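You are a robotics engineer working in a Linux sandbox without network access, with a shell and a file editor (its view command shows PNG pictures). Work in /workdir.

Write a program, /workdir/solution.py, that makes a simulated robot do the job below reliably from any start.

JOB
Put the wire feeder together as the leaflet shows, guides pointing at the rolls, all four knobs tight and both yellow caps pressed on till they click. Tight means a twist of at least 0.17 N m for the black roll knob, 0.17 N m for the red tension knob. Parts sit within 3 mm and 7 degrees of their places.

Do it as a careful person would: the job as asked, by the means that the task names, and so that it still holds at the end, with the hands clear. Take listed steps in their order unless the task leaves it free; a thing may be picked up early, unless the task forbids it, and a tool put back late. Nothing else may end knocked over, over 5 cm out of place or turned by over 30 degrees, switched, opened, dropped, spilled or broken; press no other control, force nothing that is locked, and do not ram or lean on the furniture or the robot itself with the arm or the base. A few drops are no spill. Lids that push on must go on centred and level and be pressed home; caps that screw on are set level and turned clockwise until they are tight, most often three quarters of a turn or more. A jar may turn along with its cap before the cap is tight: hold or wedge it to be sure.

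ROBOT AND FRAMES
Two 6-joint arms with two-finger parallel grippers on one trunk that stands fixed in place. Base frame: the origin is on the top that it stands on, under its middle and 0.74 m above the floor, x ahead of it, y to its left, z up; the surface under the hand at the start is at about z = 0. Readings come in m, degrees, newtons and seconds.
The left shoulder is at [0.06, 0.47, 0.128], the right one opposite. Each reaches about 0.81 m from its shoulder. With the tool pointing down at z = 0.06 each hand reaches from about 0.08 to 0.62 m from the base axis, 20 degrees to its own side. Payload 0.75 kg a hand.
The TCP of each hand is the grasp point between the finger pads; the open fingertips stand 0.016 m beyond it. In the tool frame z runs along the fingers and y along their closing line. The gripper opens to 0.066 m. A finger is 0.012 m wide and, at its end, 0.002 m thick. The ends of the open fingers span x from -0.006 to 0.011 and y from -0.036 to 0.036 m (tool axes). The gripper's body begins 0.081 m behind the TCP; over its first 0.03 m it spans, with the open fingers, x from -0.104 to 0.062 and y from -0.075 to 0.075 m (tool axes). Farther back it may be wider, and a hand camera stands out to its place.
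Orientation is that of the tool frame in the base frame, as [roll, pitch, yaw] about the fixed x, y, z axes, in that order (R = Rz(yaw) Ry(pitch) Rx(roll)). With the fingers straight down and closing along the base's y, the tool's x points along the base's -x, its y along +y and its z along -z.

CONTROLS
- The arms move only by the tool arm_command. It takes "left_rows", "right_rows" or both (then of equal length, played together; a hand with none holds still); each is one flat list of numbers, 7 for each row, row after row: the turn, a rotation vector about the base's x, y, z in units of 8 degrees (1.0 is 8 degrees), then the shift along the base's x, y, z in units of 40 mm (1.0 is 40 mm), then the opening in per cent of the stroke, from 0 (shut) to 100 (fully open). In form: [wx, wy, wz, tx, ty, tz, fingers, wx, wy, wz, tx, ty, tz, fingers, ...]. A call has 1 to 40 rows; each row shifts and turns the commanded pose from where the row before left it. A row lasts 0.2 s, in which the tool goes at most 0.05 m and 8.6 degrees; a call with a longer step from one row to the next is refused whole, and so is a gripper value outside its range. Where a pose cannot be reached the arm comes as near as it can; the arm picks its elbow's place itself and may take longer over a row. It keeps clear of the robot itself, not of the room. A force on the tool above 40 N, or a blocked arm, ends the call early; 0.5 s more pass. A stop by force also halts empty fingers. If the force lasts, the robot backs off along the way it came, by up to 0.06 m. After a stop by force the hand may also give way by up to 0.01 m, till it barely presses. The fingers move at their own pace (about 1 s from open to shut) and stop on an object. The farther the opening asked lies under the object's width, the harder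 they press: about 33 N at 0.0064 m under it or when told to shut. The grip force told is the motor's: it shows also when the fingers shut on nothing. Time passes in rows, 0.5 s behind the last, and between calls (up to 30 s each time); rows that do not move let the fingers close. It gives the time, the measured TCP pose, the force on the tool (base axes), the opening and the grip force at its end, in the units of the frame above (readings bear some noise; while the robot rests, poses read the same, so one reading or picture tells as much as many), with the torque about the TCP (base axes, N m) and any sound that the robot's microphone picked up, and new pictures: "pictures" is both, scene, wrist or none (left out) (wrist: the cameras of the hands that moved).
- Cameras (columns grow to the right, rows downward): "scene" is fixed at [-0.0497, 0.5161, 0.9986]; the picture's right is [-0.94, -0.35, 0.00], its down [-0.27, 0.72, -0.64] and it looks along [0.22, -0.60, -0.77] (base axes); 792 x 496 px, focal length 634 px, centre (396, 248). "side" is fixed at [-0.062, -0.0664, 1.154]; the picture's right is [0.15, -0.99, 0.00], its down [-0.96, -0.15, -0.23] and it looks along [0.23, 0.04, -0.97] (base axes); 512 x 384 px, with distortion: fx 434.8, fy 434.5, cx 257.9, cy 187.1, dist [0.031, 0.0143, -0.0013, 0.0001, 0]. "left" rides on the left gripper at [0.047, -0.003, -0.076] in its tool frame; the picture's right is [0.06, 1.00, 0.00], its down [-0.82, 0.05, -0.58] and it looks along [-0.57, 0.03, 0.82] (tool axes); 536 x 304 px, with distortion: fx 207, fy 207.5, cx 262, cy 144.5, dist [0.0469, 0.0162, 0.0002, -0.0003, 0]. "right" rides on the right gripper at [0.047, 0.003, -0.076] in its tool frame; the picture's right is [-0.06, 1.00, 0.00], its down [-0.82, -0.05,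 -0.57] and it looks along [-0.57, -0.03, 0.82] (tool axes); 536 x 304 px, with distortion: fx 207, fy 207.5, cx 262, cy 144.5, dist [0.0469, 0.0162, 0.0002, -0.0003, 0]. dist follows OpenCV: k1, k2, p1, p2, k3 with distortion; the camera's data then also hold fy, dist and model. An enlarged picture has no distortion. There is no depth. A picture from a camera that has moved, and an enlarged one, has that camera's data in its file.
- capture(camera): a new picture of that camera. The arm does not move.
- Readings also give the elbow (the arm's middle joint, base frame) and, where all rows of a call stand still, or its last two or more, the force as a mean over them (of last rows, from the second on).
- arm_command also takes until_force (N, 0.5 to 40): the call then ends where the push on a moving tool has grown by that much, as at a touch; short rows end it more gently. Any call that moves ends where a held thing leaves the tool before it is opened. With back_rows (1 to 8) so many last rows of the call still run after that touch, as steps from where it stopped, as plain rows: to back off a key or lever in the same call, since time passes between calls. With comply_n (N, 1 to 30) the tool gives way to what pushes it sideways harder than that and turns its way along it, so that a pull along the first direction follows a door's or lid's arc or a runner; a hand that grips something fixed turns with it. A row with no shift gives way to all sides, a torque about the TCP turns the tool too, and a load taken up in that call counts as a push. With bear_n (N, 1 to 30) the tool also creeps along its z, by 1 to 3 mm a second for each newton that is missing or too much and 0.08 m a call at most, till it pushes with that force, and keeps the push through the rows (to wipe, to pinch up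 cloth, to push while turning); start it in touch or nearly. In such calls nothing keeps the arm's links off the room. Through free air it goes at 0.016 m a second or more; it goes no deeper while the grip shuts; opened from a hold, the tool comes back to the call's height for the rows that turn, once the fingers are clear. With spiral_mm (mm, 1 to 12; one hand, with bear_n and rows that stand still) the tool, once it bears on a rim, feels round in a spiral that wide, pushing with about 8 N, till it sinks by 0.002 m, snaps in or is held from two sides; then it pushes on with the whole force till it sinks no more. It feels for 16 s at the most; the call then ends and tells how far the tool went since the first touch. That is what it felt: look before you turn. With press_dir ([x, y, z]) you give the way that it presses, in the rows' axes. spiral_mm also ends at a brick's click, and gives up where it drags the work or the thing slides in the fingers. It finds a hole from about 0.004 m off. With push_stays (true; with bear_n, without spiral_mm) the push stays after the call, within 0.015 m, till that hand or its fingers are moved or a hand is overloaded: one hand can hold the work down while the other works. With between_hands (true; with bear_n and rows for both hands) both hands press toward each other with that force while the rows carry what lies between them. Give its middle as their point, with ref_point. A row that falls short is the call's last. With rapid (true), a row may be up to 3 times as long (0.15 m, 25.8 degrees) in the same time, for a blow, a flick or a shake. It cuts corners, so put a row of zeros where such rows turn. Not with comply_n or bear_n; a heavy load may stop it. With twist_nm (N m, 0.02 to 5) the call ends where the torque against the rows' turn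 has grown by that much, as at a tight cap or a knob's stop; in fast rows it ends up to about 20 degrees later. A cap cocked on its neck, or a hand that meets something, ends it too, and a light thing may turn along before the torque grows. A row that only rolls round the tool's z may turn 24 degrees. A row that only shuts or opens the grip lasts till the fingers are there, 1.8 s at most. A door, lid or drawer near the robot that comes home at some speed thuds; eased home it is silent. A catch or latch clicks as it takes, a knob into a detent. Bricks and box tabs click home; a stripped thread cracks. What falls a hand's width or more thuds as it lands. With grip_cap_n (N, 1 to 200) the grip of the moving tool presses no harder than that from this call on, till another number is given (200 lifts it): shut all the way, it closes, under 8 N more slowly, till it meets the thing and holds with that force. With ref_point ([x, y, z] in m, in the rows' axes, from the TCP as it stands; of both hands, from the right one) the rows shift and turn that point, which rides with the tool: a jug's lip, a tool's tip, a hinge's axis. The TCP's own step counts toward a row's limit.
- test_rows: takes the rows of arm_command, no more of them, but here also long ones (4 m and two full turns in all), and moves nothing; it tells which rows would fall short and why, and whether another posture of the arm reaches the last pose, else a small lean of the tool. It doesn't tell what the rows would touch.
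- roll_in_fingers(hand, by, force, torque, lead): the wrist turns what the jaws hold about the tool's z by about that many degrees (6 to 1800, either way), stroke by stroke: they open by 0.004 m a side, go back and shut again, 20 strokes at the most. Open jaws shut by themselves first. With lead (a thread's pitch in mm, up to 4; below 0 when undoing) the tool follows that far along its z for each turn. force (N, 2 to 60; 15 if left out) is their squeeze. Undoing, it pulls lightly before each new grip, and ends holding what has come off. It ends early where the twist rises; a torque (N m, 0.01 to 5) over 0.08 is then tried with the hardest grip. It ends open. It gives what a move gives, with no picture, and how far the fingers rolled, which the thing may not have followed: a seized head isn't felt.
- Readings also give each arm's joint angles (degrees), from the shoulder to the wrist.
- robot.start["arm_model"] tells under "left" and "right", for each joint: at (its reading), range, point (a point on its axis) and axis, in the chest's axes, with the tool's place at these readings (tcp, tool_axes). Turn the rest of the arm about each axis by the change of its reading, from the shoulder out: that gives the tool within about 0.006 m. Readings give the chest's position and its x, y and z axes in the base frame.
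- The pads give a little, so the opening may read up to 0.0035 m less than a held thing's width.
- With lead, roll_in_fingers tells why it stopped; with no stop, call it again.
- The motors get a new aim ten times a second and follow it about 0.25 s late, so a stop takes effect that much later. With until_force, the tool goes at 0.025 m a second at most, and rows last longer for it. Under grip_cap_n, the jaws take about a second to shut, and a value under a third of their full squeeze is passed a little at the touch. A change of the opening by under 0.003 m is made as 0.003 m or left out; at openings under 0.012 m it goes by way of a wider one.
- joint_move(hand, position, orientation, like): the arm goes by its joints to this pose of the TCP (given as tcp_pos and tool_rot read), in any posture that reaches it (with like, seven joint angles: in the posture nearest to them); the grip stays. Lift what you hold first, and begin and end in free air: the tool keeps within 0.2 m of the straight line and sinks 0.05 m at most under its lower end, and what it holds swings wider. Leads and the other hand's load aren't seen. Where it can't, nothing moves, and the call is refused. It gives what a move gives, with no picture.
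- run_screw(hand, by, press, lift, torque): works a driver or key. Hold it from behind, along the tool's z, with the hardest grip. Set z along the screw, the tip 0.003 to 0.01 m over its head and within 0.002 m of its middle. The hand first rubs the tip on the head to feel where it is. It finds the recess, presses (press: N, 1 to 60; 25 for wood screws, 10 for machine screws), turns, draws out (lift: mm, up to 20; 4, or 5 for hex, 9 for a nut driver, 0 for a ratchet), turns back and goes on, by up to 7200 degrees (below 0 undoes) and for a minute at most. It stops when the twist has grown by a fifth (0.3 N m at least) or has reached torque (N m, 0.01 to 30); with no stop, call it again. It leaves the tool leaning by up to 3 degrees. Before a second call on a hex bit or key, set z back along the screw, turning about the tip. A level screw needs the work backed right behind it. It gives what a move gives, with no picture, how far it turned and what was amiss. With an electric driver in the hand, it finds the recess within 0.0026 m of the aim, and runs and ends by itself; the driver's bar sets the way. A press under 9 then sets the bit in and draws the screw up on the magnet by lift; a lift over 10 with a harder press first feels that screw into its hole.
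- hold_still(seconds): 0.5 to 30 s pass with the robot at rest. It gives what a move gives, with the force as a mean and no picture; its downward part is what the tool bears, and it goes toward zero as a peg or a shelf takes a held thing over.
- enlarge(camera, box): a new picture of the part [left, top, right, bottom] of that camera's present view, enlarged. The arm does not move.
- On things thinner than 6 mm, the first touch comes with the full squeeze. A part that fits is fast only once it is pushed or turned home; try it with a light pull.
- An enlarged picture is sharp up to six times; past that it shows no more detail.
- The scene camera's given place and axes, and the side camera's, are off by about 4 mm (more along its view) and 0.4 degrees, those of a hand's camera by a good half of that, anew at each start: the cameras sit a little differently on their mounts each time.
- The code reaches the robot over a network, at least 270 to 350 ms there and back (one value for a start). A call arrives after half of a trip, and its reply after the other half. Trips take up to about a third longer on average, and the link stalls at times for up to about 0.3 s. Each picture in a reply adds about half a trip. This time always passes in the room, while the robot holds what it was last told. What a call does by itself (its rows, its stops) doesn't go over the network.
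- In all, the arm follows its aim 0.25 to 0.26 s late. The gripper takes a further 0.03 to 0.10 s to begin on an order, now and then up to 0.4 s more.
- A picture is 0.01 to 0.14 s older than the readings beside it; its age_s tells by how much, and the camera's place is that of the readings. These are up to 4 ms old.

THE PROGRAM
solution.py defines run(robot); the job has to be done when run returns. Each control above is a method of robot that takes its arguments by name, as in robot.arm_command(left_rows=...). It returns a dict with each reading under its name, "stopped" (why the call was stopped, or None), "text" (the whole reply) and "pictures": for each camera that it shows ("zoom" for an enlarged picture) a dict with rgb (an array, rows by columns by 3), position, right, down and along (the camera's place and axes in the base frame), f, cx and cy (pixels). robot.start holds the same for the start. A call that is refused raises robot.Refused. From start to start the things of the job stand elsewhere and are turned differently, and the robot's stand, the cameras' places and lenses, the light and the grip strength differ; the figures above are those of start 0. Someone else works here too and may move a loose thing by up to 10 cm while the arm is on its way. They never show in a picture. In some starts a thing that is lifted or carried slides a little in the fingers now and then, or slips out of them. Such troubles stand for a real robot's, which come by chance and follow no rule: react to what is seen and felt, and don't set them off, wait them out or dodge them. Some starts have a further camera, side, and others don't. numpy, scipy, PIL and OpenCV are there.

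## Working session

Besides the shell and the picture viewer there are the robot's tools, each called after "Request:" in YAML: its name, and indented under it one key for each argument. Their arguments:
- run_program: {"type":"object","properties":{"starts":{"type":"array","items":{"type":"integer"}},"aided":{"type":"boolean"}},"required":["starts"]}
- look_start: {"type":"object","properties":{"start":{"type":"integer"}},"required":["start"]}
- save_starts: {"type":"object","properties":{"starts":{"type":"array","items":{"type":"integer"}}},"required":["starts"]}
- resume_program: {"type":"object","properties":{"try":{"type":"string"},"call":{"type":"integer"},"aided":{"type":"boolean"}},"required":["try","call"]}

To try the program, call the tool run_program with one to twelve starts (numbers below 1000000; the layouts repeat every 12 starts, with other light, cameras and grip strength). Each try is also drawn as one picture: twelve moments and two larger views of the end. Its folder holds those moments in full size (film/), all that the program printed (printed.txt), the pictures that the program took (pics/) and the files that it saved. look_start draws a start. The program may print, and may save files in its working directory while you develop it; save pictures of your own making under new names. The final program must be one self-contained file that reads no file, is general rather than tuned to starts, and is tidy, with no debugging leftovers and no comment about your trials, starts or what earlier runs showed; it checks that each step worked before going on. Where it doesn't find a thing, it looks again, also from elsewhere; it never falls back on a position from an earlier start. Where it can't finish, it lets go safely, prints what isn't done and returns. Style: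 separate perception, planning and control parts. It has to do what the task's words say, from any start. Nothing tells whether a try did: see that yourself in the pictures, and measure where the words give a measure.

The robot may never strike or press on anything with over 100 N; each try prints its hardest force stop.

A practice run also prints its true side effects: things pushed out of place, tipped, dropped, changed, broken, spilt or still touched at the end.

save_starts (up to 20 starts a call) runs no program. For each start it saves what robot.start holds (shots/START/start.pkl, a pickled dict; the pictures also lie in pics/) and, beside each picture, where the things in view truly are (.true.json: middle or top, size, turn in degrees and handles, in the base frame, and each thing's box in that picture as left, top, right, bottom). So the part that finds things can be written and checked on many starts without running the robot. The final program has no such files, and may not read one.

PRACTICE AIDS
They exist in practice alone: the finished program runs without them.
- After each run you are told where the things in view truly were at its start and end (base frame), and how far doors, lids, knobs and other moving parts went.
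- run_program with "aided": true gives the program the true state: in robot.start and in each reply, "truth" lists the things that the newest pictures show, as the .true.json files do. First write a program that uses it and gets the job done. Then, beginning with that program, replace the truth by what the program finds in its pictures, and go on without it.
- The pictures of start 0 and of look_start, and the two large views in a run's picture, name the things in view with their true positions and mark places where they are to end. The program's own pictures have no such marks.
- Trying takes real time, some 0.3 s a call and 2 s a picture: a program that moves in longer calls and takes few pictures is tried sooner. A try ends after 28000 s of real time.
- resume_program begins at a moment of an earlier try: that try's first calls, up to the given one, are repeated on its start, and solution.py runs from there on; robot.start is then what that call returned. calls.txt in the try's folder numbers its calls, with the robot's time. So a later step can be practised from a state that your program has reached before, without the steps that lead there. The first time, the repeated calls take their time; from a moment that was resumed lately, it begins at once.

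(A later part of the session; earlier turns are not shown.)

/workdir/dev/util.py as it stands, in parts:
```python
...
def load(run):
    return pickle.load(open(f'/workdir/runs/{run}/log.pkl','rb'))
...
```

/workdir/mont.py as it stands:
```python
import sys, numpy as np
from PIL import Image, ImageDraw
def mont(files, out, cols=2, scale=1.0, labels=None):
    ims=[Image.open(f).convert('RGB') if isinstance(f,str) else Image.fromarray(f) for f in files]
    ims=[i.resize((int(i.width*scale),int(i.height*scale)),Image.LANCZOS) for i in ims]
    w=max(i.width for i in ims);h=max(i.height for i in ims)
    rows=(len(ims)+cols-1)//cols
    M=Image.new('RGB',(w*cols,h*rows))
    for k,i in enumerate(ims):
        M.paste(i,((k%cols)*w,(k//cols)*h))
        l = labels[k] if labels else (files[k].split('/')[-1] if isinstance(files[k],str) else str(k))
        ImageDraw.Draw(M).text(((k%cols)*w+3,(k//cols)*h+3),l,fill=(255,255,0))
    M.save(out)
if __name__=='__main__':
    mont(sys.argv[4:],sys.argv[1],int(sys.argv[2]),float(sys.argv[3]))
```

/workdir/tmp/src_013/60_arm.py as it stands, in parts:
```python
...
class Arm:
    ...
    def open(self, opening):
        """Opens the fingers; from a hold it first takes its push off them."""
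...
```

```bash
cd /workdir; cat src/25_hand.py src/30_fit.py src/40_calibration.py
```

```text
# =============================================================================
# The robot's own shapes (millimetres; the hand in its tool frame)
# =============================================================================

PAD_MIDDLE = np.array([2.6, 0, 0]) * MM
PINCH = np.array([1.5, 0, 8]) * MM
FINGERS_DOWN = frame(rotation=turn(X * np.pi))
FULL_OPENING = 66 * MM
ARM_BASE = (Solid().turned((0, 0, 0), Z, [(0, 108), (10, 108)], edges=False)
            .turned((0, 0, 0), Z, [(10, 62), (70, 78), (160, 78)], edges=False)
            .box((-200, -55, 0), (0, 55, 60), edges=False))
TRUNK = (Solid().turned((0, 0, 0), Z, [(0, 47), (40, 47), (95, 32)], edges=False)
         .turned((0, 0, 60), unit(np.array([-0.3, 0, 1])), [(0, 22), (600, 22)], edges=False))


def finger_shapes(opening):
    """The two fingers; their edges are the lines that stand out in the hand camera's pictures."""
    shape = Solid(1.5)
    for side in (-1, 1):
        def place(points):
            return (np.array(points) + (0, opening / 2 / MM, 0)) * (1, side, 1) + PAD_MIDDLE / MM
        shape.block(place([(-36.0, 8.6, -70), (-4.6, 0, 16), (-36.0, 36.0, -70), (-4.6, 3.3, 16),
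                           (23.3, 8.6, -70), (4.6, 0, 16), (23.3, 36.0, -70), (4.6, 3.3, 16)]), edges=False)
        shape.block(place(list(itertools.product((-36, 25), (24, 44), (-70, -43)))), edges=False)
        for line in ([(4.97, 3.89, 14.92), (11.40, 15.12, -14.60)], [(3.8, -0.06, 16), (-3.8, -0.06, 16)],
                     [(-5.40, 0.13, 14.17), (-26.96, 6.17, -45)]):
            shape.line_mark(*place(line), X)
    return shape


@cache
def hand_points(opening):
    """Points all over the fingers and the hand, to test what they would touch."""
    finger = []
    for z in (16, 12, 7, 2, -4, -12, -22, -32):
        back = 16 - z
        finger += itertools.product(np.linspace(-5 - 0.36 * back, 5 + 0.22 * back, 3 + back // 12), (0, 3.5 + 0.38 * back), [z])
    finger += itertools.product((-36, -16, 5, 25), (6, 25, 44), (-43, -70, -111))
    finger = np.array(finger) + (PAD_MIDDLE + opening / 2 * Y) / MM
    body = [*itertools.product((-104, -75), (-25, 0, 25), (-80, -115, -150)), *itertools.product((62,), (-20, 20), (-70, -111)),
            *itertools.product((-35, 35), (-35, 35), (-150, -190, -230))]
    return np.concatenate([finger, finger * (1, -1, 1), body]) * MM
# =============================================================================
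# Perception: pictures, and fitting shapes to their edges
# =============================================================================

class View:
    """One picture with its camera model. `pose` is the camera's place in the base frame."""

    def __init__(self, picture):
        self.rgb = np.ascontiguousarray(picture['rgb'], np.uint8)
        self.image = cv2.GaussianBlur(self.rgb.astype(np.float32), (0, 0), 0.6)
        self.focal = np.array([picture['f'], picture.get('fy', picture['f'])], float)
        self.centre = np.array([picture['cx'], picture['cy']], float) - 0.5
        self.distortion = np.array(picture.get('dist', np.zeros(5)), float)
        axes = np.column_stack([picture[name] for name in ('right', 'down', 'along')])
        left, _, right = np.linalg.svd(axes)
        self.pose = frame(picture['position'], left @ right)
        self.size = np.array(self.rgb.shape[1::-1])
        self.free = np.ones(self.rgb.shape[:2], bool)

    def pixels(self, points):
        """Pixel places of points given in the camera's frame."""
        depth = np.maximum(points[:, 2], 1e-3)
        x, y = np.clip(points[:, 0] / depth, -3, 3), np.clip(points[:, 1] / depth, -3, 3)
        k1, k2, p1, p2, k3 = self.distortion
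        r2 = x * x + y * y
        gain = 1 + r2 * (k1 + r2 * (k2 + r2 * k3))
        bent = np.stack([x * gain + 2 * p1 * x * y + p2 * (r2 + 2 * x * x),
                         y * gain + p1 * (r2 + 2 * y * y) + 2 * p2 * x * y], axis=1)
        return bent * self.focal + self.centre

    def pixels_of_base(self, points):
        return self.pixels(carry(inverse(self.pose), np.atleast_2d(points)))

    def values(self, mark, points):
        """What a map of the picture holds at points of the base frame; zero where the view doesn't show them."""
        pixels = self.pixels_of_base(points.reshape(-1, 3)).reshape(-1, points.shape[-2], 2)
        return cv2.remap(np.float32(mark * self.free), np.float32(pixels), None, cv2.INTER_LINEAR).reshape(points.shape[:-1])

    def rays(self, pixels):
        """The sight lines through pixels, in the camera's frame."""
        matrix = np.array([[self.focal[0], 0, self.centre[0]], [0, self.focal[1], self.centre[1]], [0, 0, 1]])
        flat = cv2.undistortPoints(np.reshape(pixels, (-1, 1, 2)).astype(float), matrix, self.distortion)[:, 0]
        return np.c_[flat, np.ones(len(flat))]

    def leave_out(self, solid, camera):
        """Marks the pixels that show a solid close by as covered; the camera's pose is given in its frame."""
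        columns, rows = np.meshgrid(*(np.arange(1.5, length, 4) for length in self.size))
        covered = solid.hides(camera[:3, 3], carry(camera, self.rays(np.dstack([columns, rows]))), 1.5 * MM)
        self.free &= cv2.resize(np.float32(covered.reshape(rows.shape)), tuple(self.size)) < 0.4

    def on_level(self, pixels, height):
        """Where the sight lines through pixels meet a level plane, in the base frame."""
        rays = self.rays(pixels) @ self.pose[:3, :3].T
        return self.pose[:3, 3] + rays * ((height - self.pose[2, 3]) / np.minimum(rays[:, 2:], -1e-3))

    def shows(self, pixels, border=2):
        """Which pixel places lie in the picture and aren't covered by the fingers."""
        inside = ((pixels >= border) & (pixels <= self.size - 1 - border)).all(axis=1)
        column, row = np.round(pixels[inside]).astype(int).T
        inside[inside] = self.free[row, column]
        return inside

    @cached_property
    def edge_maps(self):
        """How clear an edge there is at each pixel (0 to 255), for each of eight directions of its normal."""
        by_column = cv2.Sobel(self.image, cv2.CV_32F, 1, 0, scale=0.25)
        by_row = cv2.Sobel(self.image, cv2.CV_32F, 0, 1, scale=0.25)
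        cc, cr, rr = ((a * b).sum(axis=2) for a, b in ((by_column, by_column), (by_column, by_row), (by_row, by_row)))
        floor = cc + rr + (6.0 + 0.1 * self.image.mean(axis=2)) ** 2
        maps = []
        for angle in np.arange(8) * np.pi / 8:
            c, s = float(np.cos(angle)), float(np.sin(angle))
            clear = ((c * c * cc + 2 * c * s * cr + s * s * rr) / floor) ** 3 * self.free
            maps.append(np.uint8(255 * cv2.GaussianBlur(clear, (0, 0), 1.0)))
        return np.array(maps)

    def sample(self, pixels):
        pixels = pixels.astype(np.float32)
        return cv2.remap(self.image, pixels[..., 0], pixels[..., 1], cv2.INTER_LINEAR, borderMode=cv2.BORDER_REPLICATE)


@dataclass
class Fit:
    """A shape's pose in a camera's frame, with how firmly the picture fixes it."""
    pose: np.ndarray
    information: np.ndarray
    support: float
    count: int


class EdgeSet:
    """The visible edge points of a solid at a pose in a view's camera frame."""

    def __init__(self, view, solid, pose, screens=()):
        points, directions, outline = solid.edges_from(inverse(pose)[:3, 3])
        in_camera = carry(pose, points)
        seen = view.shows(view.pixels(in_camera)) & (in_camera[:, 2] > 0.02)
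        for other, other_pose, margin in screens:
            back = inverse(other_pose)
            seen[seen] = ~other.hides(back[:3, 3], carry(back, in_camera[seen]), margin)
        self.view, self.points, self.directions, self.outline = view, points[seen], directions[seen], outline[seen]

    def __len__(self):
        return len(self.points)

    def project(self, pose):
        """Pixel places of the points, and the edges' normals in the picture."""
        pixels = self.view.pixels(carry(pose, self.points))
        along = unit(self.view.pixels(carry(pose, self.points + 1e-4 * self.directions)) - pixels)
        return pixels, along[:, ::-1] * (1, -1)

    def slopes(self, pose, pixels, normals):
        """How each point moves along its normal (pixels) with a small step of the pose."""
        in_camera = carry(pose, self.points)
        by_shift = np.stack([((self.view.pixels(in_camera + 1e-5 * axis) - pixels) * normals).sum(axis=1)
                             for axis in (X, Y, Z)], axis=1) / 1e-5
        return np.c_[np.cross(in_camera - pose[:3, 3], by_shift), by_shift]

    def candidates(self, pixels, normals, reach):
        """Colour edges found along each normal: their offsets (pixels) and strengths (0 to 1)."""
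        offsets = np.arange(-reach - 1.5, reach + 1.6, 0.5)
        line = pixels[:, None] + offsets[:, None] * normals[:, None]
        aside = (normals[:, ::-1] * (1, -1))[:, None]
        colour = sum(self.view.sample(line + k * aside) for k in (-1.2, 0, 1.2)) / 3
        jump = np.linalg.norm(colour[:, 3:] - colour[:, :-3], axis=2)
        level = colour[:, 2:-3].mean(axis=2)
        before, peak, after = jump[:, :-2], jump[:, 1:-1], jump[:, 2:]
        places = offsets[2:-3] + 0.25 + 0.25 * np.clip((before - after) / np.minimum(before - 2 * peak + after, -1e-6), -1, 1)
        contrast = (peak / (4.0 + 0.07 * level)) ** 2
        return places, np.where((peak > before) & (peak >= after), contrast / (1 + contrast), 0.0) ** 2


def slide_onto_edges(view, solid, pose, reach, screens=()):
    """Tries all shifts of the solid's edges across the picture: gives the best one (pixels) and its score."""
    edges = EdgeSet(view, solid, pose, screens)
    if len(edges) < 10:
        return np.zeros(2), 0.0
    pixels, normals = edges.project(pose)
    bins = np.round(np.arctan2(normals[:, 1], normals[:, 0]) * 8 / np.pi).astype(int) % 8
    reach, stride = int(reach), 1 + len(edges) // 200
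    votes = np.zeros((2 * reach + 1, 2 * reach + 1), np.int32)
    for (column, row), direction in zip(np.round(pixels[::stride]).astype(int) - reach, bins[::stride]):
        patch = view.edge_maps[direction, max(row, 0):row + 2 * reach + 1, max(column, 0):column + 2 * reach + 1]
        top, left = max(-row, 0), max(-column, 0)
        votes[top:top + patch.shape[0], left:left + patch.shape[1]] += patch
    row, column = np.unravel_index(votes.argmax(), votes.shape)
    return np.array([column, row]) - reach, votes.max() / 255 / len(bins[::stride])


def match_edges(places, strengths, expected, spread):
    """Softly pairs edge points with the candidates near them: gives offsets to go, and weights."""
    misses = places - expected[:, None]
    odds = strengths * np.exp(-0.5 * (misses / spread) ** 2)
    total = odds.sum(axis=1) + 1e-9
    return (odds * misses).sum(axis=1) / total, total / (total + 0.15)


def refine_pose(view, solid, pose, covariance, reach=5.0, screens=(), prior=None):
    """Moves a solid (pose in the camera's frame) until its edges lie on the picture's edges.

    The covariance is that of a step (see `nudged`) away from the prior pose; reach is how
    many pixels the edges may be off at first.
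    """
    prior = pose if prior is None else prior
    stiffness = np.linalg.inv(covariance)
    for reach, spreads in ((reach, np.geomspace(reach / 2, 1.0, 5)), (3.0, (1.0, 0.8, 0.7, 0.6))):
        edges = EdgeSet(view, solid, pose, screens)
        if len(edges) < 10:
            return Fit(pose, np.zeros((6, 6)), 0.0, len(edges))
        pixels, normals = edges.project(pose)
        places, strengths = edges.candidates(pixels, normals, reach)
        slopes = edges.slopes(pose, pixels, normals)
        from_prior, step = step_between(prior, pose), np.zeros(6)
        for spread in np.repeat(spreads, 2):
            misses, weights = match_edges(places, strengths, slopes @ step, spread)
            pull = slopes.T * (weights / (1.5 * spread) ** 2)
            information = pull @ slopes
            step += np.linalg.solve(information + stiffness, pull @ misses - stiffness @ (from_prior + step))
        pose = nudged(pose, step)
    near = strengths * np.exp(-0.5 * ((places - (slopes @ step)[:, None]) / 0.8) ** 2)
    return Fit(pose, information, float(near.max(axis=1).mean()), len(edges))


def locate(view, solid, pose, covariance, screens=(), guesses=1):
    """Finds a solid near an expected pose: slides several guesses onto the edges and refines the best."""
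    edges = EdgeSet(view, solid, pose, screens)
    if len(edges) < 10:
        return Fit(pose, np.zeros((6, 6)), 0.0, len(edges))
    middle = edges.points.mean(axis=0, keepdims=True)
    pixel = view.pixels(carry(pose, middle))[0]
    moves = np.column_stack([view.pixels(carry(nudged(pose, 1e-5 * step), middle))[0] - pixel for step in np.eye(6)]) / 1e-5
    in_pixels = moves @ covariance @ moves.T + 0.25 * np.eye(2)
    step_per_pixel = covariance @ moves.T @ np.linalg.inv(in_pixels)
    reach = np.clip(3 * np.sqrt(in_pixels.diagonal().max()), 3, 70)
    steps = np.random.default_rng(0).normal(size=(guesses, 6)) @ np.linalg.cholesky(covariance).T
    steps[0] = 0
    slid = []
    for step in steps:
        step = step - step_per_pixel @ moves @ step
        shift, score = slide_onto_edges(view, solid, nudged(pose, step), reach, screens)
        slid.append((score, nudged(pose, step + step_per_pixel @ shift)))
    slid.sort(key=lambda entry: -entry[0])
    starts = [start for _, start in slid[:1 + guesses // 10]] + [pose]
    fits = [refine_pose(view, solid, start, covariance, 6.0, screens, pose) for start in starts]
    return max(fits, key=lambda fit: fit.support * min(1.0, fit.count / (0.7 * len(edges))))


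def in_axes(covariance, rotation):
    """The covariance of a step, for a step whose two vectors are multiplied by the rotation."""
    both = np.kron(np.eye(2), rotation)
    return both @ covariance @ both.T


def about_point(covariance, lever):
    """The covariance of a step, taken about a point that lies a lever away from its own."""
    move = np.eye(6)
    move[3:, :3] = np.cross(np.eye(3), lever).T
    return move @ covariance @ move.T


def scatter(degrees, millimetres):
    """A step's covariance from its standard deviations."""
    return np.diag(np.r_[np.broadcast_to(degrees, 3) * DEG, np.broadcast_to(millimetres, 3) * MM] ** 2)
# =============================================================================
# Perception: where the hand truly is
# =============================================================================

class Calibration:
    """Learns from pictures of the plate and the fingers how an arm differs from its readings.

    A Kalman filter over the joints' offsets, their sag, the camera's mount, the plate's place
    and a small rest error of the tool that holds only near the posture where it was seen.
    """

    OFFSETS, SAG, MOUNT, PLATE, REST = slice(0, 6), slice(6, 8), slice(8, 14), slice(14, 20), slice(20, 26)
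    SPREAD = np.r_[np.array([0.7, 0.7, 0.7, 2.5, 2.5, 2.5]) * DEG, [0.15 * DEG] * 2,
                   [0.3 * DEG] * 3, [2.5 * MM] * 3,
                   [0.02 * DEG] * 2, 1.5 * DEG, [10 * MM] * 2, 0.3 * MM,
                   [0.12 * DEG] * 3, [0.4 * MM] * 3]

    def __init__(self, chain, mount):
        self.chain, self.stated_mount = chain, mount
        self.begin(frame(-Z))

    def begin(self, plate):
        """Starts to learn afresh, from a rough pose of the plate."""
        self.first_plate = plate
        self.state = np.zeros(len(self.SPREAD))
        self.covariance = np.diag(self.SPREAD ** 2)
        self.last_angles = self.chain.rest

    def _nearness(self, angles):
        return np.exp(-np.linalg.norm((angles - self.last_angles) * (2, 2, 2, 2, 2, 1)))

    def tool(self, angles, state=None):
        """The tool's true pose at these readings of the joints."""
        state = self.state if state is None else state
        pose, points, _ = self.chain.place(angles)
        true = angles + state[self.OFFSETS]
        true[1:3] += state[self.SAG] * np.linalg.norm(pose[:2, 3] - points[1:3, :2], axis=1) / 0.3
        return nudged(self.chain.pose(true), self._nearness(angles) * state[self.REST])

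    def mount(self, state=None):
        return nudged(self.stated_mount, (self.state if state is None else state)[self.MOUNT])

    def plate(self, state=None):
        return nudged(self.first_plate, (self.state if state is None else state)[self.PLATE])

    def angles_for(self, pose, guess):
        """The readings at which the tool truly has this pose, or None where there are none near the guess."""
        angles, miss = self.chain.solve(pose, guess)
        for _ in range(3):
            if miss > 0.02:
                return None
            angles, miss = self.chain.solve(pose @ inverse(self.tool(angles)) @ self.chain.pose(angles), angles)
        return angles if miss < 1e-4 else None

    def _observe(self, view, solid, seen_at, screens, least_support):
        """Fits a solid whose pose in the camera's frame is seen_at(state), and learns from the fit."""
        expected = seen_at(self.state)
        slopes = np.column_stack([step_between(expected, seen_at(self.state + 1e-5 * change))
                                  for change in np.eye(len(self.state))]) / 1e-5
        noise = scatter(0.03, 0.1)
        doubt = slopes @ self.covariance @ slopes.T + noise
        guesses = 40 if doubt[:3, :3].trace() > (1.5 * DEG) ** 2 else 1
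        fit = locate(view, solid, expected, 2 * doubt, screens, guesses)
        if fit.support < least_support or fit.count < 40:
            print('   no fit', round(fit.support, 2), fit.count)  #D
            return False
        information = 0.3 * fit.information
        weight = np.linalg.solve(np.eye(6) + information @ doubt, information)
        miss = step_between(expected, fit.pose)
        print('   fit', round(fit.support, 2), fit.count, 'chi2', round(miss @ weight @ miss, 1), miss[:3] / DEG, miss[3:] / MM)  #D
        if miss @ weight @ miss > 60:
            return False
        gain = self.covariance @ slopes.T @ weight
        self.state = self.state + gain @ miss
        self.covariance = self.covariance - gain @ slopes @ self.covariance
        return True

    def see_fingers(self, view, opening):
        return self._observe(view, finger_shapes(opening), lambda state: inverse(self.mount(state)), (), 0.6)

    def see_plate(self, view, angles, screens, least_support):
        keep = np.ones(len(self.state))
        keep[self.REST] = self._nearness(angles)
        self.state, self.last_angles = self.state * keep, angles
        self.covariance = self.covariance * np.outer(keep, keep) + np.diag((1 - keep ** 2) * self.SPREAD ** 2)

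        def seen_at(state):
            return inverse(self.tool(angles, state) @ self.mount(state)) @ self.plate(state)
        return self._observe(view, PLATE, seen_at, screens, least_support)
```

```bash
cd /workdir; cat src/35_colour.py src/38_spot.py; cat dev/build.py dev/ed.py dev/logwrap.py dev/world.py dev/sum.py dev/t5.py dev/data.py
```

```text
# =============================================================================
# Perception: colours, the plate and the leaflets
# =============================================================================

def ramp(value, zero, one):
    return np.clip((value - zero) / (one - zero), 0, 1)


class Colours:
    """A view's colours as seen against the table's own, which takes out light and colour cast."""

    def __init__(self, view):
        self.view = view
        red, green, blue = np.log(view.image + 6).transpose(2, 0, 1)
        tones = np.stack([red - green, blue - green, green], axis=2)
        pixels = view.pixels_of_base(TABLE_GRID)
        column, row = np.round(pixels[view.shows(pixels)]).astype(int).T
        samples = tones[row, column]
        wood = samples[(samples[:, 0] > 0.08) & (samples[:, 1] < -0.2)]
        self.table_tone = np.median(wood, axis=0) if len(wood) > 10 else np.array([0.3, -0.4, 4.6])
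        self.redder, self.bluer, self.lighter = (tones - np.float32(self.table_tone)).transpose(2, 0, 1)

    @cached_property
    def marks(self):
        """For each colour's name, how much each pixel has that colour (0 to 1)."""
        redder, bluer, lighter = self.redder, self.bluer, self.lighter
        neutral = ramp(redder, -0.42, -0.3) * ramp(redder, 0.2, 0.08) * ramp(bluer, -0.2, -0.08)
        grey, dark = neutral * ramp(bluer, 0.07, 0.18), neutral * ramp(lighter, -1.0, -1.4)
        golden = ramp(redder, 0.36, 0.24) * ramp(redder, -0.3, -0.15)
        return {'wood': ramp(np.hypot(redder, bluer), 0.22, 0.12) * ramp(lighter, -1.2, -0.8),
                'teal': ramp(redder, -0.4, -0.6) * ramp(bluer, 0.75, 0.6),
                'paper': ramp(bluer, 0.12, 0.22) * ramp(lighter, 0.0, 0.25),
                'steel': grey,
                'white': grey * ramp(lighter, -0.9, -0.5),
                'black': np.maximum(grey * ramp(lighter, 0.4, 0.0), dark),
                'blue': ramp(bluer, 0.42, 0.58) * ramp(redder, -0.1, -0.2),
                'red': ramp(redder, 0.3, 0.5) * ramp(bluer, -0.5, -0.3),
                'brass': golden * ramp(bluer, -0.1, -0.25),
                'yellow': golden * ramp(bluer, -0.25, -0.5)}


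def rectangle_probes(corners):
    """Points inside and just outside a rectangle, and the weight of each (below zero outside)."""
    origin, along, across = corners[0], corners[1] - corners[0], corners[3] - corners[0]
    size = np.linalg.norm([along, across], axis=1)
    spots = np.random.default_rng(0).uniform(-20 * MM, size + 20 * MM, (900, 2))
    depth = np.minimum(spots, size - spots).min(axis=1)
    keep = (depth < 15 * MM) | (np.arange(len(spots)) % 6 == 0)
    inside = depth[keep] > 0
    return origin + spots[keep] / size @ [along, across], np.where(inside, 1 / inside.sum(), -0.7 / (~inside).sum())


def best_placement(marks, corners, tries):
    """Where a rectangle (x, y, yaw) best covers what is marked in several views, and how well.

    marks: (view, how much each pixel has the rectangle's colour, weight). tries: places to start from.
    """
    probes, weights = rectangle_probes(corners)
    random = np.random.default_rng(0)

    def cover(places, stride):
        x, y, z = probes[::stride].T
        cos, sin = np.cos(places[:, 2:]), np.sin(places[:, 2:])
        points = np.stack(np.broadcast_arrays(places[:, :1] + cos * x - sin * y, places[:, 1:2] + sin * x + cos * y, z), axis=2)
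        return sum(weight * stride * view.values(mark - 0.25, points) @ weights[::stride] for view, mark, weight in marks)

    for spread, stride in ((30, 6), (20, 4), (10, 3), (5, 2), (2, 1)):
        best = tries[np.argsort(-cover(tries, stride))[:15]]
        tries = np.r_[best, np.repeat(best, 20, axis=0) + random.normal(size=(20 * len(best), 3)) * spread * MM * (1, 1, 6)]
    scores = cover(tries, 1)
    x, y, yaw = tries[scores.argmax()]
    return upright((x, y, 0), yaw), scores.max()


def find_plate(views):
    """The plate's rough pose, or None. Its motor tells which way round it stands."""
    marks = [Colours(view).marks for view in views]
    tries = np.random.default_rng(0).uniform((0.0, -0.6, -np.pi), (0.65, 0.3, 0), (3000, 3))
    pose, score = best_placement([(view, mark['teal'], 1.0) for view, mark in zip(views, marks)], PLATE_TOP, tries)

    def motor_seen(pose):
        return sum(view.values(mark['black'] - mark['wood'], carry(pose, MOTOR_TOP)).sum() for view, mark in zip(views, marks))

    pose = max(pose, pose @ upright((0, 15 * MM, 0), np.pi), key=motor_seen)
    return shifted(pose, PLATE_HEIGHT * Z) if score > 0.2 else None


def find_leaflets(views, weights):
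    """The poses of the leaflets, which stand on the table facing the robot."""
    marks = [(view, Colours(view).marks['paper'], weight) for view, weight in zip(views, weights)]
    tries = np.random.default_rng(0).uniform((0.33, -0.55, -125 * DEG), (0.65, 0.5, -55 * DEG), (2000, 3))
    found = []
    while len(found) < 2:
        pose, score = best_placement(marks, LEAFLET_FACE, tries)
        print('   leaflet', carry(pose, (0, .0955, 0)) / MM, heading(pose[:3, 0]) / DEG, score)  #D
        if score < 0.1:
            break
        found.append(pose)
        tries = tries[np.linalg.norm(tries[:, :2] - pose[:2, 3], axis=1) > 0.42]
    return found
# =============================================================================
# Perception: spotting parts by colour and outline
# =============================================================================

def hidden_by(solids, eye, points, margin):
    """Which points lie, seen from the eye, in or behind any of the solids, given as (shape, pose)."""
    hidden = np.zeros(len(points), bool)
    for shape, pose in solids:
        back = inverse(pose)
        hidden[~hidden] = shape.hides(carry(back, eye), carry(back, points[~hidden]), margin)
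    return hidden


class Patch:
    """The piece of a view around a place, seen square on: where it has a colour, and where known things cover it."""

    CELL = 1.5 * MM

    def __init__(self, view, mark, middle, radius, level, solids):
        eye, ahead = view.pose[:3, 3], carry(inverse(view.pose), middle)
        self.pose = view.pose @ frame(rotation=turn_onto(Z, unit(ahead)))
        self.distance, self.level, self.half = np.linalg.norm(ahead), level, int(radius / self.CELL) + 6
        across = np.arange(-self.half, self.half + 1) * self.CELL
        size = (len(across), len(across))
        rays = np.dstack([*np.meshgrid(across, across), np.full(size, self.distance)]).reshape(-1, 3) @ self.pose[:3, :3].T
        pixels = view.pixels_of_base(eye + rays)
        self.near = [(shape, pose) for shape, pose in solids
                     if np.hypot(*carry(inverse(self.pose) @ pose, shape.middle)[:2]) < shape.radius + 2 * radius]

        def open_down_to(height, margin):
            points = eye + rays * (height - eye[2]) / np.minimum(rays[:, 2:], -1e-3)
            return (view.shows(pixels) & ~hidden_by(self.near, eye, points, margin)).reshape(size)

        self.mark = cv2.remap(mark, np.float32(pixels.reshape(*size, 2)), None, cv2.INTER_LINEAR)
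        self.shown, self.plain = open_down_to(middle[2], MM), open_down_to(level + 3.5 * MM, 3 * MM)

    def outline(self, kind, pose, whole=False):
        """The cells that a part covers with its colour; the sides of steel parts mirror the table instead."""
        cells = np.zeros_like(self.mark)
        for corners in kind.shape.corners:
            corners = carry(pose, corners)
            if kind.colour == 'steel' and not whole:
                corners = corners[corners[:, 2] > max(corners[:, 2].mean(), self.level + 4 * MM)]
            seen = carry(inverse(self.pose), corners)
            places = seen[:, :2] / seen[:, 2:] * self.distance / self.CELL + self.half
            if len(places):
                cv2.fillConvexPoly(cells, cv2.convexHull(np.int32(16 * places)), 1.0, shift=4)
        return cells

    def slide(self, kind, pose, reach):
        """Shifts a part at its level to where it covers most of the colour: gives how much, and the pose."""
        reach = int(reach / self.CELL)
        gains = cv2.matchTemplate((self.mark - 0.4) * self.shown, self.outline(kind, pose)[reach:-reach, reach:-reach], cv2.TM_CCORR)
        row, column = np.unravel_index(gains.argmax(), gains.shape)
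        shift = self.pose[:3, :2] @ (column - reach, row - reach) * self.CELL
        return gains.max(), shifted(pose, shift - self.pose[:3, 2] * shift[2] / self.pose[2, 2])

    def judge(self, kind, pose):
        """How much of a part shows, and how much more of the colour there is inside its outline than around it."""
        away = cv2.distanceTransform(np.uint8(self.outline(kind, pose, whole=True) == 0), cv2.DIST_L2, 3)
        inside, around = (self.outline(kind, pose) > 0) & self.shown, (away > 1.2) & (away < 4.2) & self.plain
        return self.shown[away < 2.2].mean(), self.mark[inside].sum() / (inside.sum() + 1) - self.mark[around].sum() / (around.sum() + 1)


@dataclass(eq=False)
class Part:
    """A part and its pose (in the base frame, or in the tool's while it is held), and how well it was seen."""
    kind: Kind
    pose: np.ndarray
    distance: float = np.inf
    share: float = 0.0
    contrast: float = 0.0
    support: float = 0.0

    @property
    def middle(self):
        return carry(self.pose, self.kind.shape.middle)

    @property
    def level(self):
        return carry(self.pose, self.kind.shape.points)[:, 2].min()

    @property
    def likeness(self):
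        return self.contrast + self.support - 0.1 * (tilt_of(self.pose) > 0.3)

    @property
    def sharpness(self):
        return self.share ** 2 / self.distance


def match_part(view, mark, kind, place, rests, solids):
    """The part of a kind that best explains the view near a place on a level top."""
    reach = max(12 * MM, 0.4 * kind.shape.radius)
    patch = Patch(view, mark, place + kind.shape.middle[2] * Z, kind.shape.radius + reach, place[2], solids)
    tries = [patch.slide(kind, upright(place, yaw) @ rest, reach) for rest in rests
             for yaw in np.arange(0, 2 * np.pi if tilt_of(rest) > 0.3 else kind.period or 0.1, 15.001 * DEG)]
    tries.sort(key=lambda entry: -entry[0])
    found = [Part(kind, tries[0][1], patch.distance, *patch.judge(kind, tries[0][1]))]
    if found[0].share < 0.35 or found[0].contrast < 0.38:
        return found[0]
    to_camera = inverse(view.pose)
    screens = [(shape, to_camera @ pose, MM) for shape, pose in patch.near]
    doubt = in_axes(scatter((0.2, 0.2, 6), (2, 2, 0.5)), to_camera[:3, :3])
    for gain, pose in tries[:6 * len(rests)]:
        if gain >= 0.75 * tries[0][0]:
            fit = locate(view, kind.shape, to_camera @ pose, doubt, screens)
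            pose = nudged(pose, step_between(pose, view.pose @ fit.pose) * (0, 0, 1, 1, 1, 0))
            found.append(Part(kind, pose, patch.distance, *patch.judge(kind, pose), fit.support))
    return max(found, key=lambda part: part.likeness + 0.3 * part.share)


def spot_parts(view, marks, wanted, solids, plate):
    """Possible parts in the patches of colour that no known solid explains; wanted maps kinds to their rests."""
    eye, found = view.pose[:3, 3], []
    pixels = np.dstack(np.meshgrid(*(np.arange(1.5, length, 4) for length in view.size)))
    tops = view.on_level(pixels, PLATE_HEIGHT + 3.5 * MM)
    on_plate = (np.abs(carry(inverse(plate), tops) - PLATE_TOP.mean(axis=0)) < np.ptp(PLATE_TOP, axis=0) / 2)[:, :2].all(axis=1)
    points = np.where(on_plate[:, None], tops, view.on_level(pixels, 3.5 * MM))
    plain = ~hidden_by(solids, eye, points, 3 * MM) & (np.linalg.norm(points - eye, axis=1) < 0.45)
    plain, on_plate = (cv2.resize(np.float32(flags.reshape(pixels.shape[:2])), tuple(view.size)) > 0.5 for flags in (plain, on_plate))
    for kind, rests in wanted.items():
        blobs = np.uint8((cv2.GaussianBlur(marks[kind.colour], (0, 0), 1.2) > 0.4) & plain & view.free)
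        _, _, sizes, middles = cv2.connectedComponentsWithStats(blobs)
        for count, pixel in zip(sizes[1:, cv2.CC_STAT_AREA], middles[1:]):
            level = PLATE_HEIGHT * on_plate[int(pixel[1]), int(pixel[0])]
            middle = view.on_level(pixel, level + kind.shape.middle[2])[0]
            ahead = carry(inverse(view.pose), middle)
            area = count * ahead[2] ** 3 / np.linalg.norm(ahead) / view.focal.prod()
            on_table = (np.abs(middle - TABLE_GRID.mean(axis=0)) < np.ptp(TABLE_GRID, axis=0) / 2)[:2].all()
            if on_table and 0.2 < area / kind.shape.radius ** 2 < 4.5:
                found.append(match_part(view, marks[kind.colour], kind, np.r_[middle[:2], level], rests, solids))
    return found
import glob,sys
def source(upto='zz'):
    return '\n\n'.join(open(f).read().rstrip()+'\n' for f in sorted(glob.glob('/workdir/src/*.py')) if f.split('/')[-1][:2]<=upto)
if __name__=='__main__':
    s=source()
    open('/workdir/dev/feeder.py','w').write(s)
    if len(sys.argv)>1:
        if sys.argv[1]!='final':
            s=s.replace("import itertools\n","import os as _os\n_os.environ['OPENBLAS_NUM_THREADS']='1'\nimport itertools\n",1); res=None
            for f in sys.argv[1:]:
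                if ':' in f: res=(f.split(':')[0],int(f.split(':')[1]))
                elif f!='dev': s+='\n\n'+open(f).read()
            s+=f'\n_RESUME={res!r}\n'+open('/workdir/dev/logwrap.py').read()
        else: s=''.join(l for l in s.splitlines(True) if not l.rstrip().endswith('#D'))
        open('/workdir/solution.py','w').write(s)
import glob
def path(f): return glob.glob(f'/workdir/src/{f}*')[0] if '/' not in f else f
def sub(f,a,b,cnt=1):
    f=path(f); s=open(f).read(); assert a in s,(f,a); open(f,'w').write(s.replace(a,b,cnt))
def between(f,a,b,new):
    f=path(f); s=open(f).read(); i=s.index(a); j=s.index(b,i) if b else len(s); open(f,'w').write(s[:i]+new+s[j:])

# ---- development wrapper ----
import pickle as _pk, time as _tm, traceback as _tb, cv2 as _cv
class _Log:
    def __init__(s, robot):
        s._r=robot; s.Refused=robot.Refused; s.log=[]; s._old=[]
        if _RESUME:
            s._old=_pk.load(open(f'/workdir/runs/{_RESUME[0]}/log.pkl','rb'))[:_RESUME[1]+1]; s.start=s._replay('start')
        else: s.start=robot.start; s._add('start',{},robot.start)
    def _replay(s,name):
        e=s._old.pop(0); s.log.append(e); assert e[0]==name,(len(s.log),e[0],name)
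        if 'refused' in e[2]: raise s.Refused(e[2]['refused'])
        return {**e[2],'pictures':{c:{**p,'rgb':_cv.imdecode(np.frombuffer(p['png'],np.uint8),1)} for c,p in e[2]['pictures'].items()}}
    def _add(s,name,kw,r):
        q={k:v for k,v in r.items() if k!='pictures'}
        q['pictures']={c:{**{k:v for k,v in p.items() if k!='rgb'},'png':_cv.imencode('.png',p['rgb'])[1].tobytes()} for c,p in r.get('pictures',{}).items()}
        s.log.append((name,kw,q))
    def __getattr__(s,name):
        def g(**kw):
            if s._old: return s._replay(name)
            try: r=getattr(s._r,name)(**kw)
            except s.Refused as e:
                s.log.append((name,kw,{'refused':str(e),'pictures':{}})); raise
            s._add(name,kw,r); return r
        return g
_VIEWS=[]; _take_in=Bench.take_in
def _logged_take_in(self,picture,angles,opening,held=None,**kw):
    v=_take_in(self,picture,angles,opening,held,**kw); c=self.calibration
    if not kw: _VIEWS.append(dict(call=len(LOG.log)-1,pose=v.pose,tool=c.tool(angles),mount=c.mount(),plate=c.plate(),opening=opening,angles=angles,held=held and (held.kind.name,held.pose),
        fitted=[LEAFLET_STEPS.index(x) for x in self.fitted],leaflets=self.leaflets,state=c.state,first=c.first_plate,loose=[(p.kind.name,p.pose) for p in self.loose]))
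    return v
Bench.take_in=_logged_take_in
_run=run
def run(robot):
    global LOG
    L=LOG=_Log(robot); t0=_tm.time(); _cv.setNumThreads(1)
    import sys as _sys
    _so=_sys.stdout; _sys.stdout=open('out.txt','w',buffering=1)
    try: _run(L)
    except Exception: print(_tb.format_exc()); print(_tb.format_exc()[-600:],file=_so)
    finally:
        _sys.stdout.close(); _sys.stdout=_so
        print('real time',round(_tm.time()-t0),'cpu',round(_tm.process_time()),'calls',len(L.log))
        _pk.dump(L.log,open('log.pkl','wb')); _pk.dump(_VIEWS,open('views.pkl','wb'))
"""world(run,call): bench and planner as they were at a call"""
from data import *
KIND={k.name:k for k in TN.values()}
def world(run,call):
    V=pickle.load(open(f'/workdir/runs/{run}/views.pkl','rb')); d=[d for d in V if d['call']<=call][-1]; L=load(run)
    c=Calibration(Chain(L[0][2]),d['mount']); c.begin(d['first']); c.state=d['state'].copy(); c.state[c.MOUNT]=0; c.last_angles=d['angles']
    b=Bench(c); b.leaflets=d['leaflets']; b.fitted=[LEAFLET_STEPS[i] for i in d['fitted']]; b.loose=[Part(KIND[n],p) for n,p in d['loose']]
    return d,b,Planner(b)
import sys,glob,re
for d in sorted(glob.glob(f'/workdir/runs/{sys.argv[1]}_*'),key=lambda d:int(d.split('start')[1])):
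    out=[];feel=[];step='';last=None
    for l in open(d+'/out.txt'):
        l=l.strip()
        if l.startswith('====='): step=''.join(w[0] if i else w[:3] for i,w in enumerate(l[6:].replace('(','').split()[:-2]))+l.split()[-1]
        elif l.startswith('FEEL'): feel.append(step[:3]+l[-1])
        elif re.match(r'(fit|no fit|t=|held|seated|grasp|width|search|leaflet|tight|down|again|NEW|plate|The feeder is|>> None \| stopped in row \d+ \(right hand\): (the torque grew|it sank)|>> snap|#)',l): continue
        else:
            l=l[:int(sys.argv[2]) if len(sys.argv)>2 else 110]
            if l not in [o[1] for o in out[-4:]]: out.append((step,l))
    print('##',d.split('/')[-1],'feel:',' '.join(feel))
    for s,l in out[:int(sys.argv[3]) if len(sys.argv)>3 else 16]: print('  ',s,l)
from world import *
for run,call,kind in (('013_start18',37,WHITE_GUIDE),('013_start20',223,ROLL_KNOB)):
    d,b,P=world(run,call); part=[p for p in b.loose if p.kind is kind][0]; solids=b.solids(but=part); print(part.middle/MM)
    for firm in (True,False):
      for pitch in (0,12,22,32,42,48,54,60,66):
        row=[]
        for roll in (0,10,18,26):
            best=-99
            for g in P.pinches(part,firm,pitch*DEG,roll*DEG):
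                if P.posture(g.tool) is None: continue
                best=max(best,P.clearance(carry(g.tool,hand_points(g.width+10*MM)),solids)/MM)
            row.append(round(best,1))
        if max(row)>-99: print(firm,pitch,np.array(row))
"""Labelled hand views: for each run, the views without a held part, with the true loose parts in the calibration's frame."""
from util import *
import feeder as F, os
from feeder import *
exec(open('/workdir/dev/aid.py').read())
def runs(): return [d.split('/')[-2] for d in sorted(glob.glob('/workdir/runs/*/views.pkl'))]
def views(run,held=False):
    V=pickle.load(open(f'/workdir/runs/{run}/views.pkl','rb')); L=load(run); lay=int(run.split('start')[1])%12
    true_plate=upright((.27,-.22 if lay==7 else -.17,.035),-90*DEG)
    for d in V:
        if bool(d['held'])!=held or d['call']>=len(L): continue
        r=L[d['call']][2]; v=View(pic(r['pictures']['right'])); v.leave_out(finger_shapes(d['opening']),d['mount']); v.pose=d['pose']
        v.marks=Colours(v).marks
        T=d['plate']@inverse(true_plate)
        c=Calibration(Chain(L[0][2]),d['mount']); c.begin(d['plate']); b=Bench(c); b.leaflets=V[-1]['leaflets']; b.fitted=[LEAFLET_STEPS[i] for i in d['fitted']]
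        parts=[Part(TN[t['name']],T@true_pose(t)) for t in r['truth'] if t['name'] in TN and t['centre'][2]<.03 and t.get('tilt',0)<20]
        yield d,v,b,parts,r
```

```bash
cd /workdir; python3 - <<'E'
import pickle,numpy as np
np.set_printoptions(precision=4,suppress=True,linewidth=200)
for s in (8,20):
    st=pickle.load(open(f'shots/{s}/start.pkl','rb'))
    for side in ('left','right'):
        m=st['arm_model'][side]
        print(s,side)
        for k in m: print('  ',k,np.array(m[k]).tolist())
    print(st['left_joint angles'],st['left_tcp_pos'],st['left_tool_rot'])
E
ls runs | tr '\n' ' '; cat dev/util.py; df -h /workdir | tail -1
```

```text
8 left
   at [-0.05, -3.8, 0.0, 99.23, -0.14, 85.39, -0.22]
   range [[-175.0, 175.0], [-104.0, 70.0], [0.0, 0.0], [2.0, 178.0], [-175.0, 175.0], [-105.0, 126.0], [-175.0, 175.0]]
   point [[0.06, 0.47, -0.048], [0.06, 0.47, 0.0], [0.06, 0.47, 0.0], [0.0995, 0.47, 0.3033], [0.2986, 0.4702, 0.2844], [0.3982, 0.4703, 0.275], [0.3967, 0.4705, 0.1702]]
   axis [[0.0, 0.0, -1.0], [-0.0008, 1.0, 0.0], [0.0, 0.0, 0.0], [-0.0008, 1.0, 0.0], [-0.9955, -0.0008, 0.0945], [-0.0006, 1.0, 0.0024], [0.0141, -0.0024, 0.9999]]
   slides [False, False, False, False, False, False, False]
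   tcp [0.3954, 0.4707, 0.0753]
   tool_axes [[-0.9999, 0.0024, 0.0133], [0.0024, 1.0, 0.0024], [-0.0133, 0.0024, -0.9999]]
8 right
   at [30.0, -10.36, 0.0, 80.58, -0.15, 110.55, 29.91]
   range [[-175.0, 175.0], [-104.0, 70.0], [0.0, 0.0], [2.0, 178.0], [-175.0, 175.0], [-105.0, 126.0], [-175.0, 175.0]]
   point [[0.06, -0.47, -0.048], [0.06, -0.47, 0.0], [0.06, -0.47, 0.0], [0.064, -0.4677, 0.3059], [0.227, -0.3736, 0.3735], [0.3085, -0.3265, 0.4074], [0.3074, -0.3275, 0.3026]]
   axis [[0.0, 0.0, 1.0], [-0.5, 0.866, 0.0], [0.0, 0.0, 0.0], [-0.5, 0.866, 0.0], [0.8149, 0.4705, 0.3384], [-0.4992, 0.8665, -0.0025], [-0.0105, -0.0089, -0.9999]]
   slides [False, False, False, False, False, False, False]
   tcp [0.3065, -0.3283, 0.2076]
   tool_axes [[-1.0, 0.0001, 0.0097], [0.0, 1.0, -0.0089], [-0.0097, -0.0089, -0.9999]]
[0.0, -3.8, 0.0, 99.2, -0.1, 85.4, -0.2] [0.3955, 0.4707, 0.2032] [179.9, -0.8, 179.9]
20 left
   at [-0.02, -3.21, 0.0, 84.58, -0.15, 99.38, -0.16]
   range [[-175.0, 175.0], [-104.0, 70.0], [0.0, 0.0], [2.0, 178.0], [-175.0, 175.0], [-105.0, 126.0], [-175.0, 175.0]]
   point [[0.06, 0.47, -0.048], [0.06, 0.47, 0.0], [0.06, 0.47, 0.0], [0.1026, 0.47, 0.3029], [0.3004, 0.4701, 0.3329], [0.3992, 0.4701, 0.348], [0.3979, 0.4704, 0.2432]]
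   axis [[0.0, 0.0, -1.0], [-0.0004, 1.0, 0.0], [0.0, 0.0, 0.0], [-0.0004, 1.0, 0.0], [-0.9887, -0.0004, -0.1502], [-0.0008, 1.0, 0.0026], [0.0129, -0.0026, 0.9999]]
   slides [False, False, False, False, False, False, False]
   tcp [0.3967, 0.4707, 0.1482]
   tool_axes [[-0.9999, 0.0012, 0.0122], [0.0013, 1.0, 0.0026], [-0.0122, 0.0026, -0.9999]]
20 right
   at [14.64, -5.75, 0.0, 86.73, -0.1, 99.81, 14.55]
   range [[-175.0, 175.0], [-104.0, 70.0], [0.0, 0.0], [2.0, 178.0], [-175.0, 175.0], [-105.0, 126.0], [-175.0, 175.0]]
   point [[0.06, -0.47, -0.048], [0.06, -0.47, 0.0], [0.06, -0.47, 0.0], [0.0882, -0.4626, 0.3045], [0.2793, -0.4127, 0.3358], [0.3749, -0.3877, 0.3515], [0.3735, -0.3883, 0.2468]]
   axis [[0.0, 0.0, 1.0], [-0.2528, 0.9675, 0.0], [0.0, 0.0, 0.0], [-0.2528, 0.9675, 0.0], [0.9556, 0.2497, 0.1568], [-0.2525, 0.9676, -0.0018], [-0.013, -0.0053, -0.9999]]
   slides [False, False, False, False, False, False, False]
   tcp [0.3724, -0.3888, 0.1518]
   tool_axes [[-0.9999, -0.0006, 0.0122], [-0.0006, 1.0, -0.0052], [-0.0122, -0.0053, -0.9999]]
[0.0, -3.2, 0.0, 84.6, -0.2, 99.4, -0.2] [0.3968, 0.4705, 0.2762] [179.9, -0.7, 179.9]
002_start0 003_start0 004_start0 004_start2 004_start6 005_start1 005_start10 005_start3 006_start0 006_start2 006_start6 007_start1 007_start7 008_start1 009_start1 011_start0 011_start1 011_start2 012_start10 012_start11 012_start3 012_start4 012_start5 012_start6 012_start7 012_start8 012_start9 013_start12 013_start13 013_start14 013_start15 013_start16 013_start17 013_start18 013_start19 013_start20 013_start21 013_start22 013_start23 import pickle, cv2, numpy as np, sys, glob
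sys.path.insert(0,'/workdir')
from mont import mont
def load(run):
    return pickle.load(open(f'/workdir/runs/{run}/log.pkl','rb'))
def pic(p):
    q=dict(p); q['rgb']=cv2.imdecode(np.frombuffer(p['png'],np.uint8),1); return q
def shots(L,cams=('right','left','zoom')):
    out=[]
    for i,(n,kw,r) in enumerate(L):
        for c in r['pictures']:
            if c in cams: out.append((i,c,r))
    return out
np.set_printoptions(precision=2,suppress=True,linewidth=200)
def overlay(view,items,scale=2,crop=None,gain=1.0):
    import feeder as F
    im=np.clip(view.rgb*float(gain),0,255).astype(np.uint8)
    im=cv2.resize(im,None,fx=scale,fy=scale,interpolation=cv2.INTER_CUBIC)
    for it in items:
        solid,pose=it[:2]; col=it[2] if len(it)>2 else (255,0,255)
        e=F.EdgeSet(view,solid,pose,it[3] if len(it)>3 else ())
        if len(e)==0: continue
        px,n=e.project(pose)
        for p in (px+0.5)*scale-0.5: cv2.circle(im,(int(round(p[0]*16)),int(round(p[1]*16))),12,col,-1,cv2.LINE_AA,4)
    if crop is not None:
        l,t,r,b=[int(c*scale) for c in crop]; im=im[max(t,0):b,max(l,0):r]
    return im
/dev/vda        252G  3.0G   79G   4% /
```

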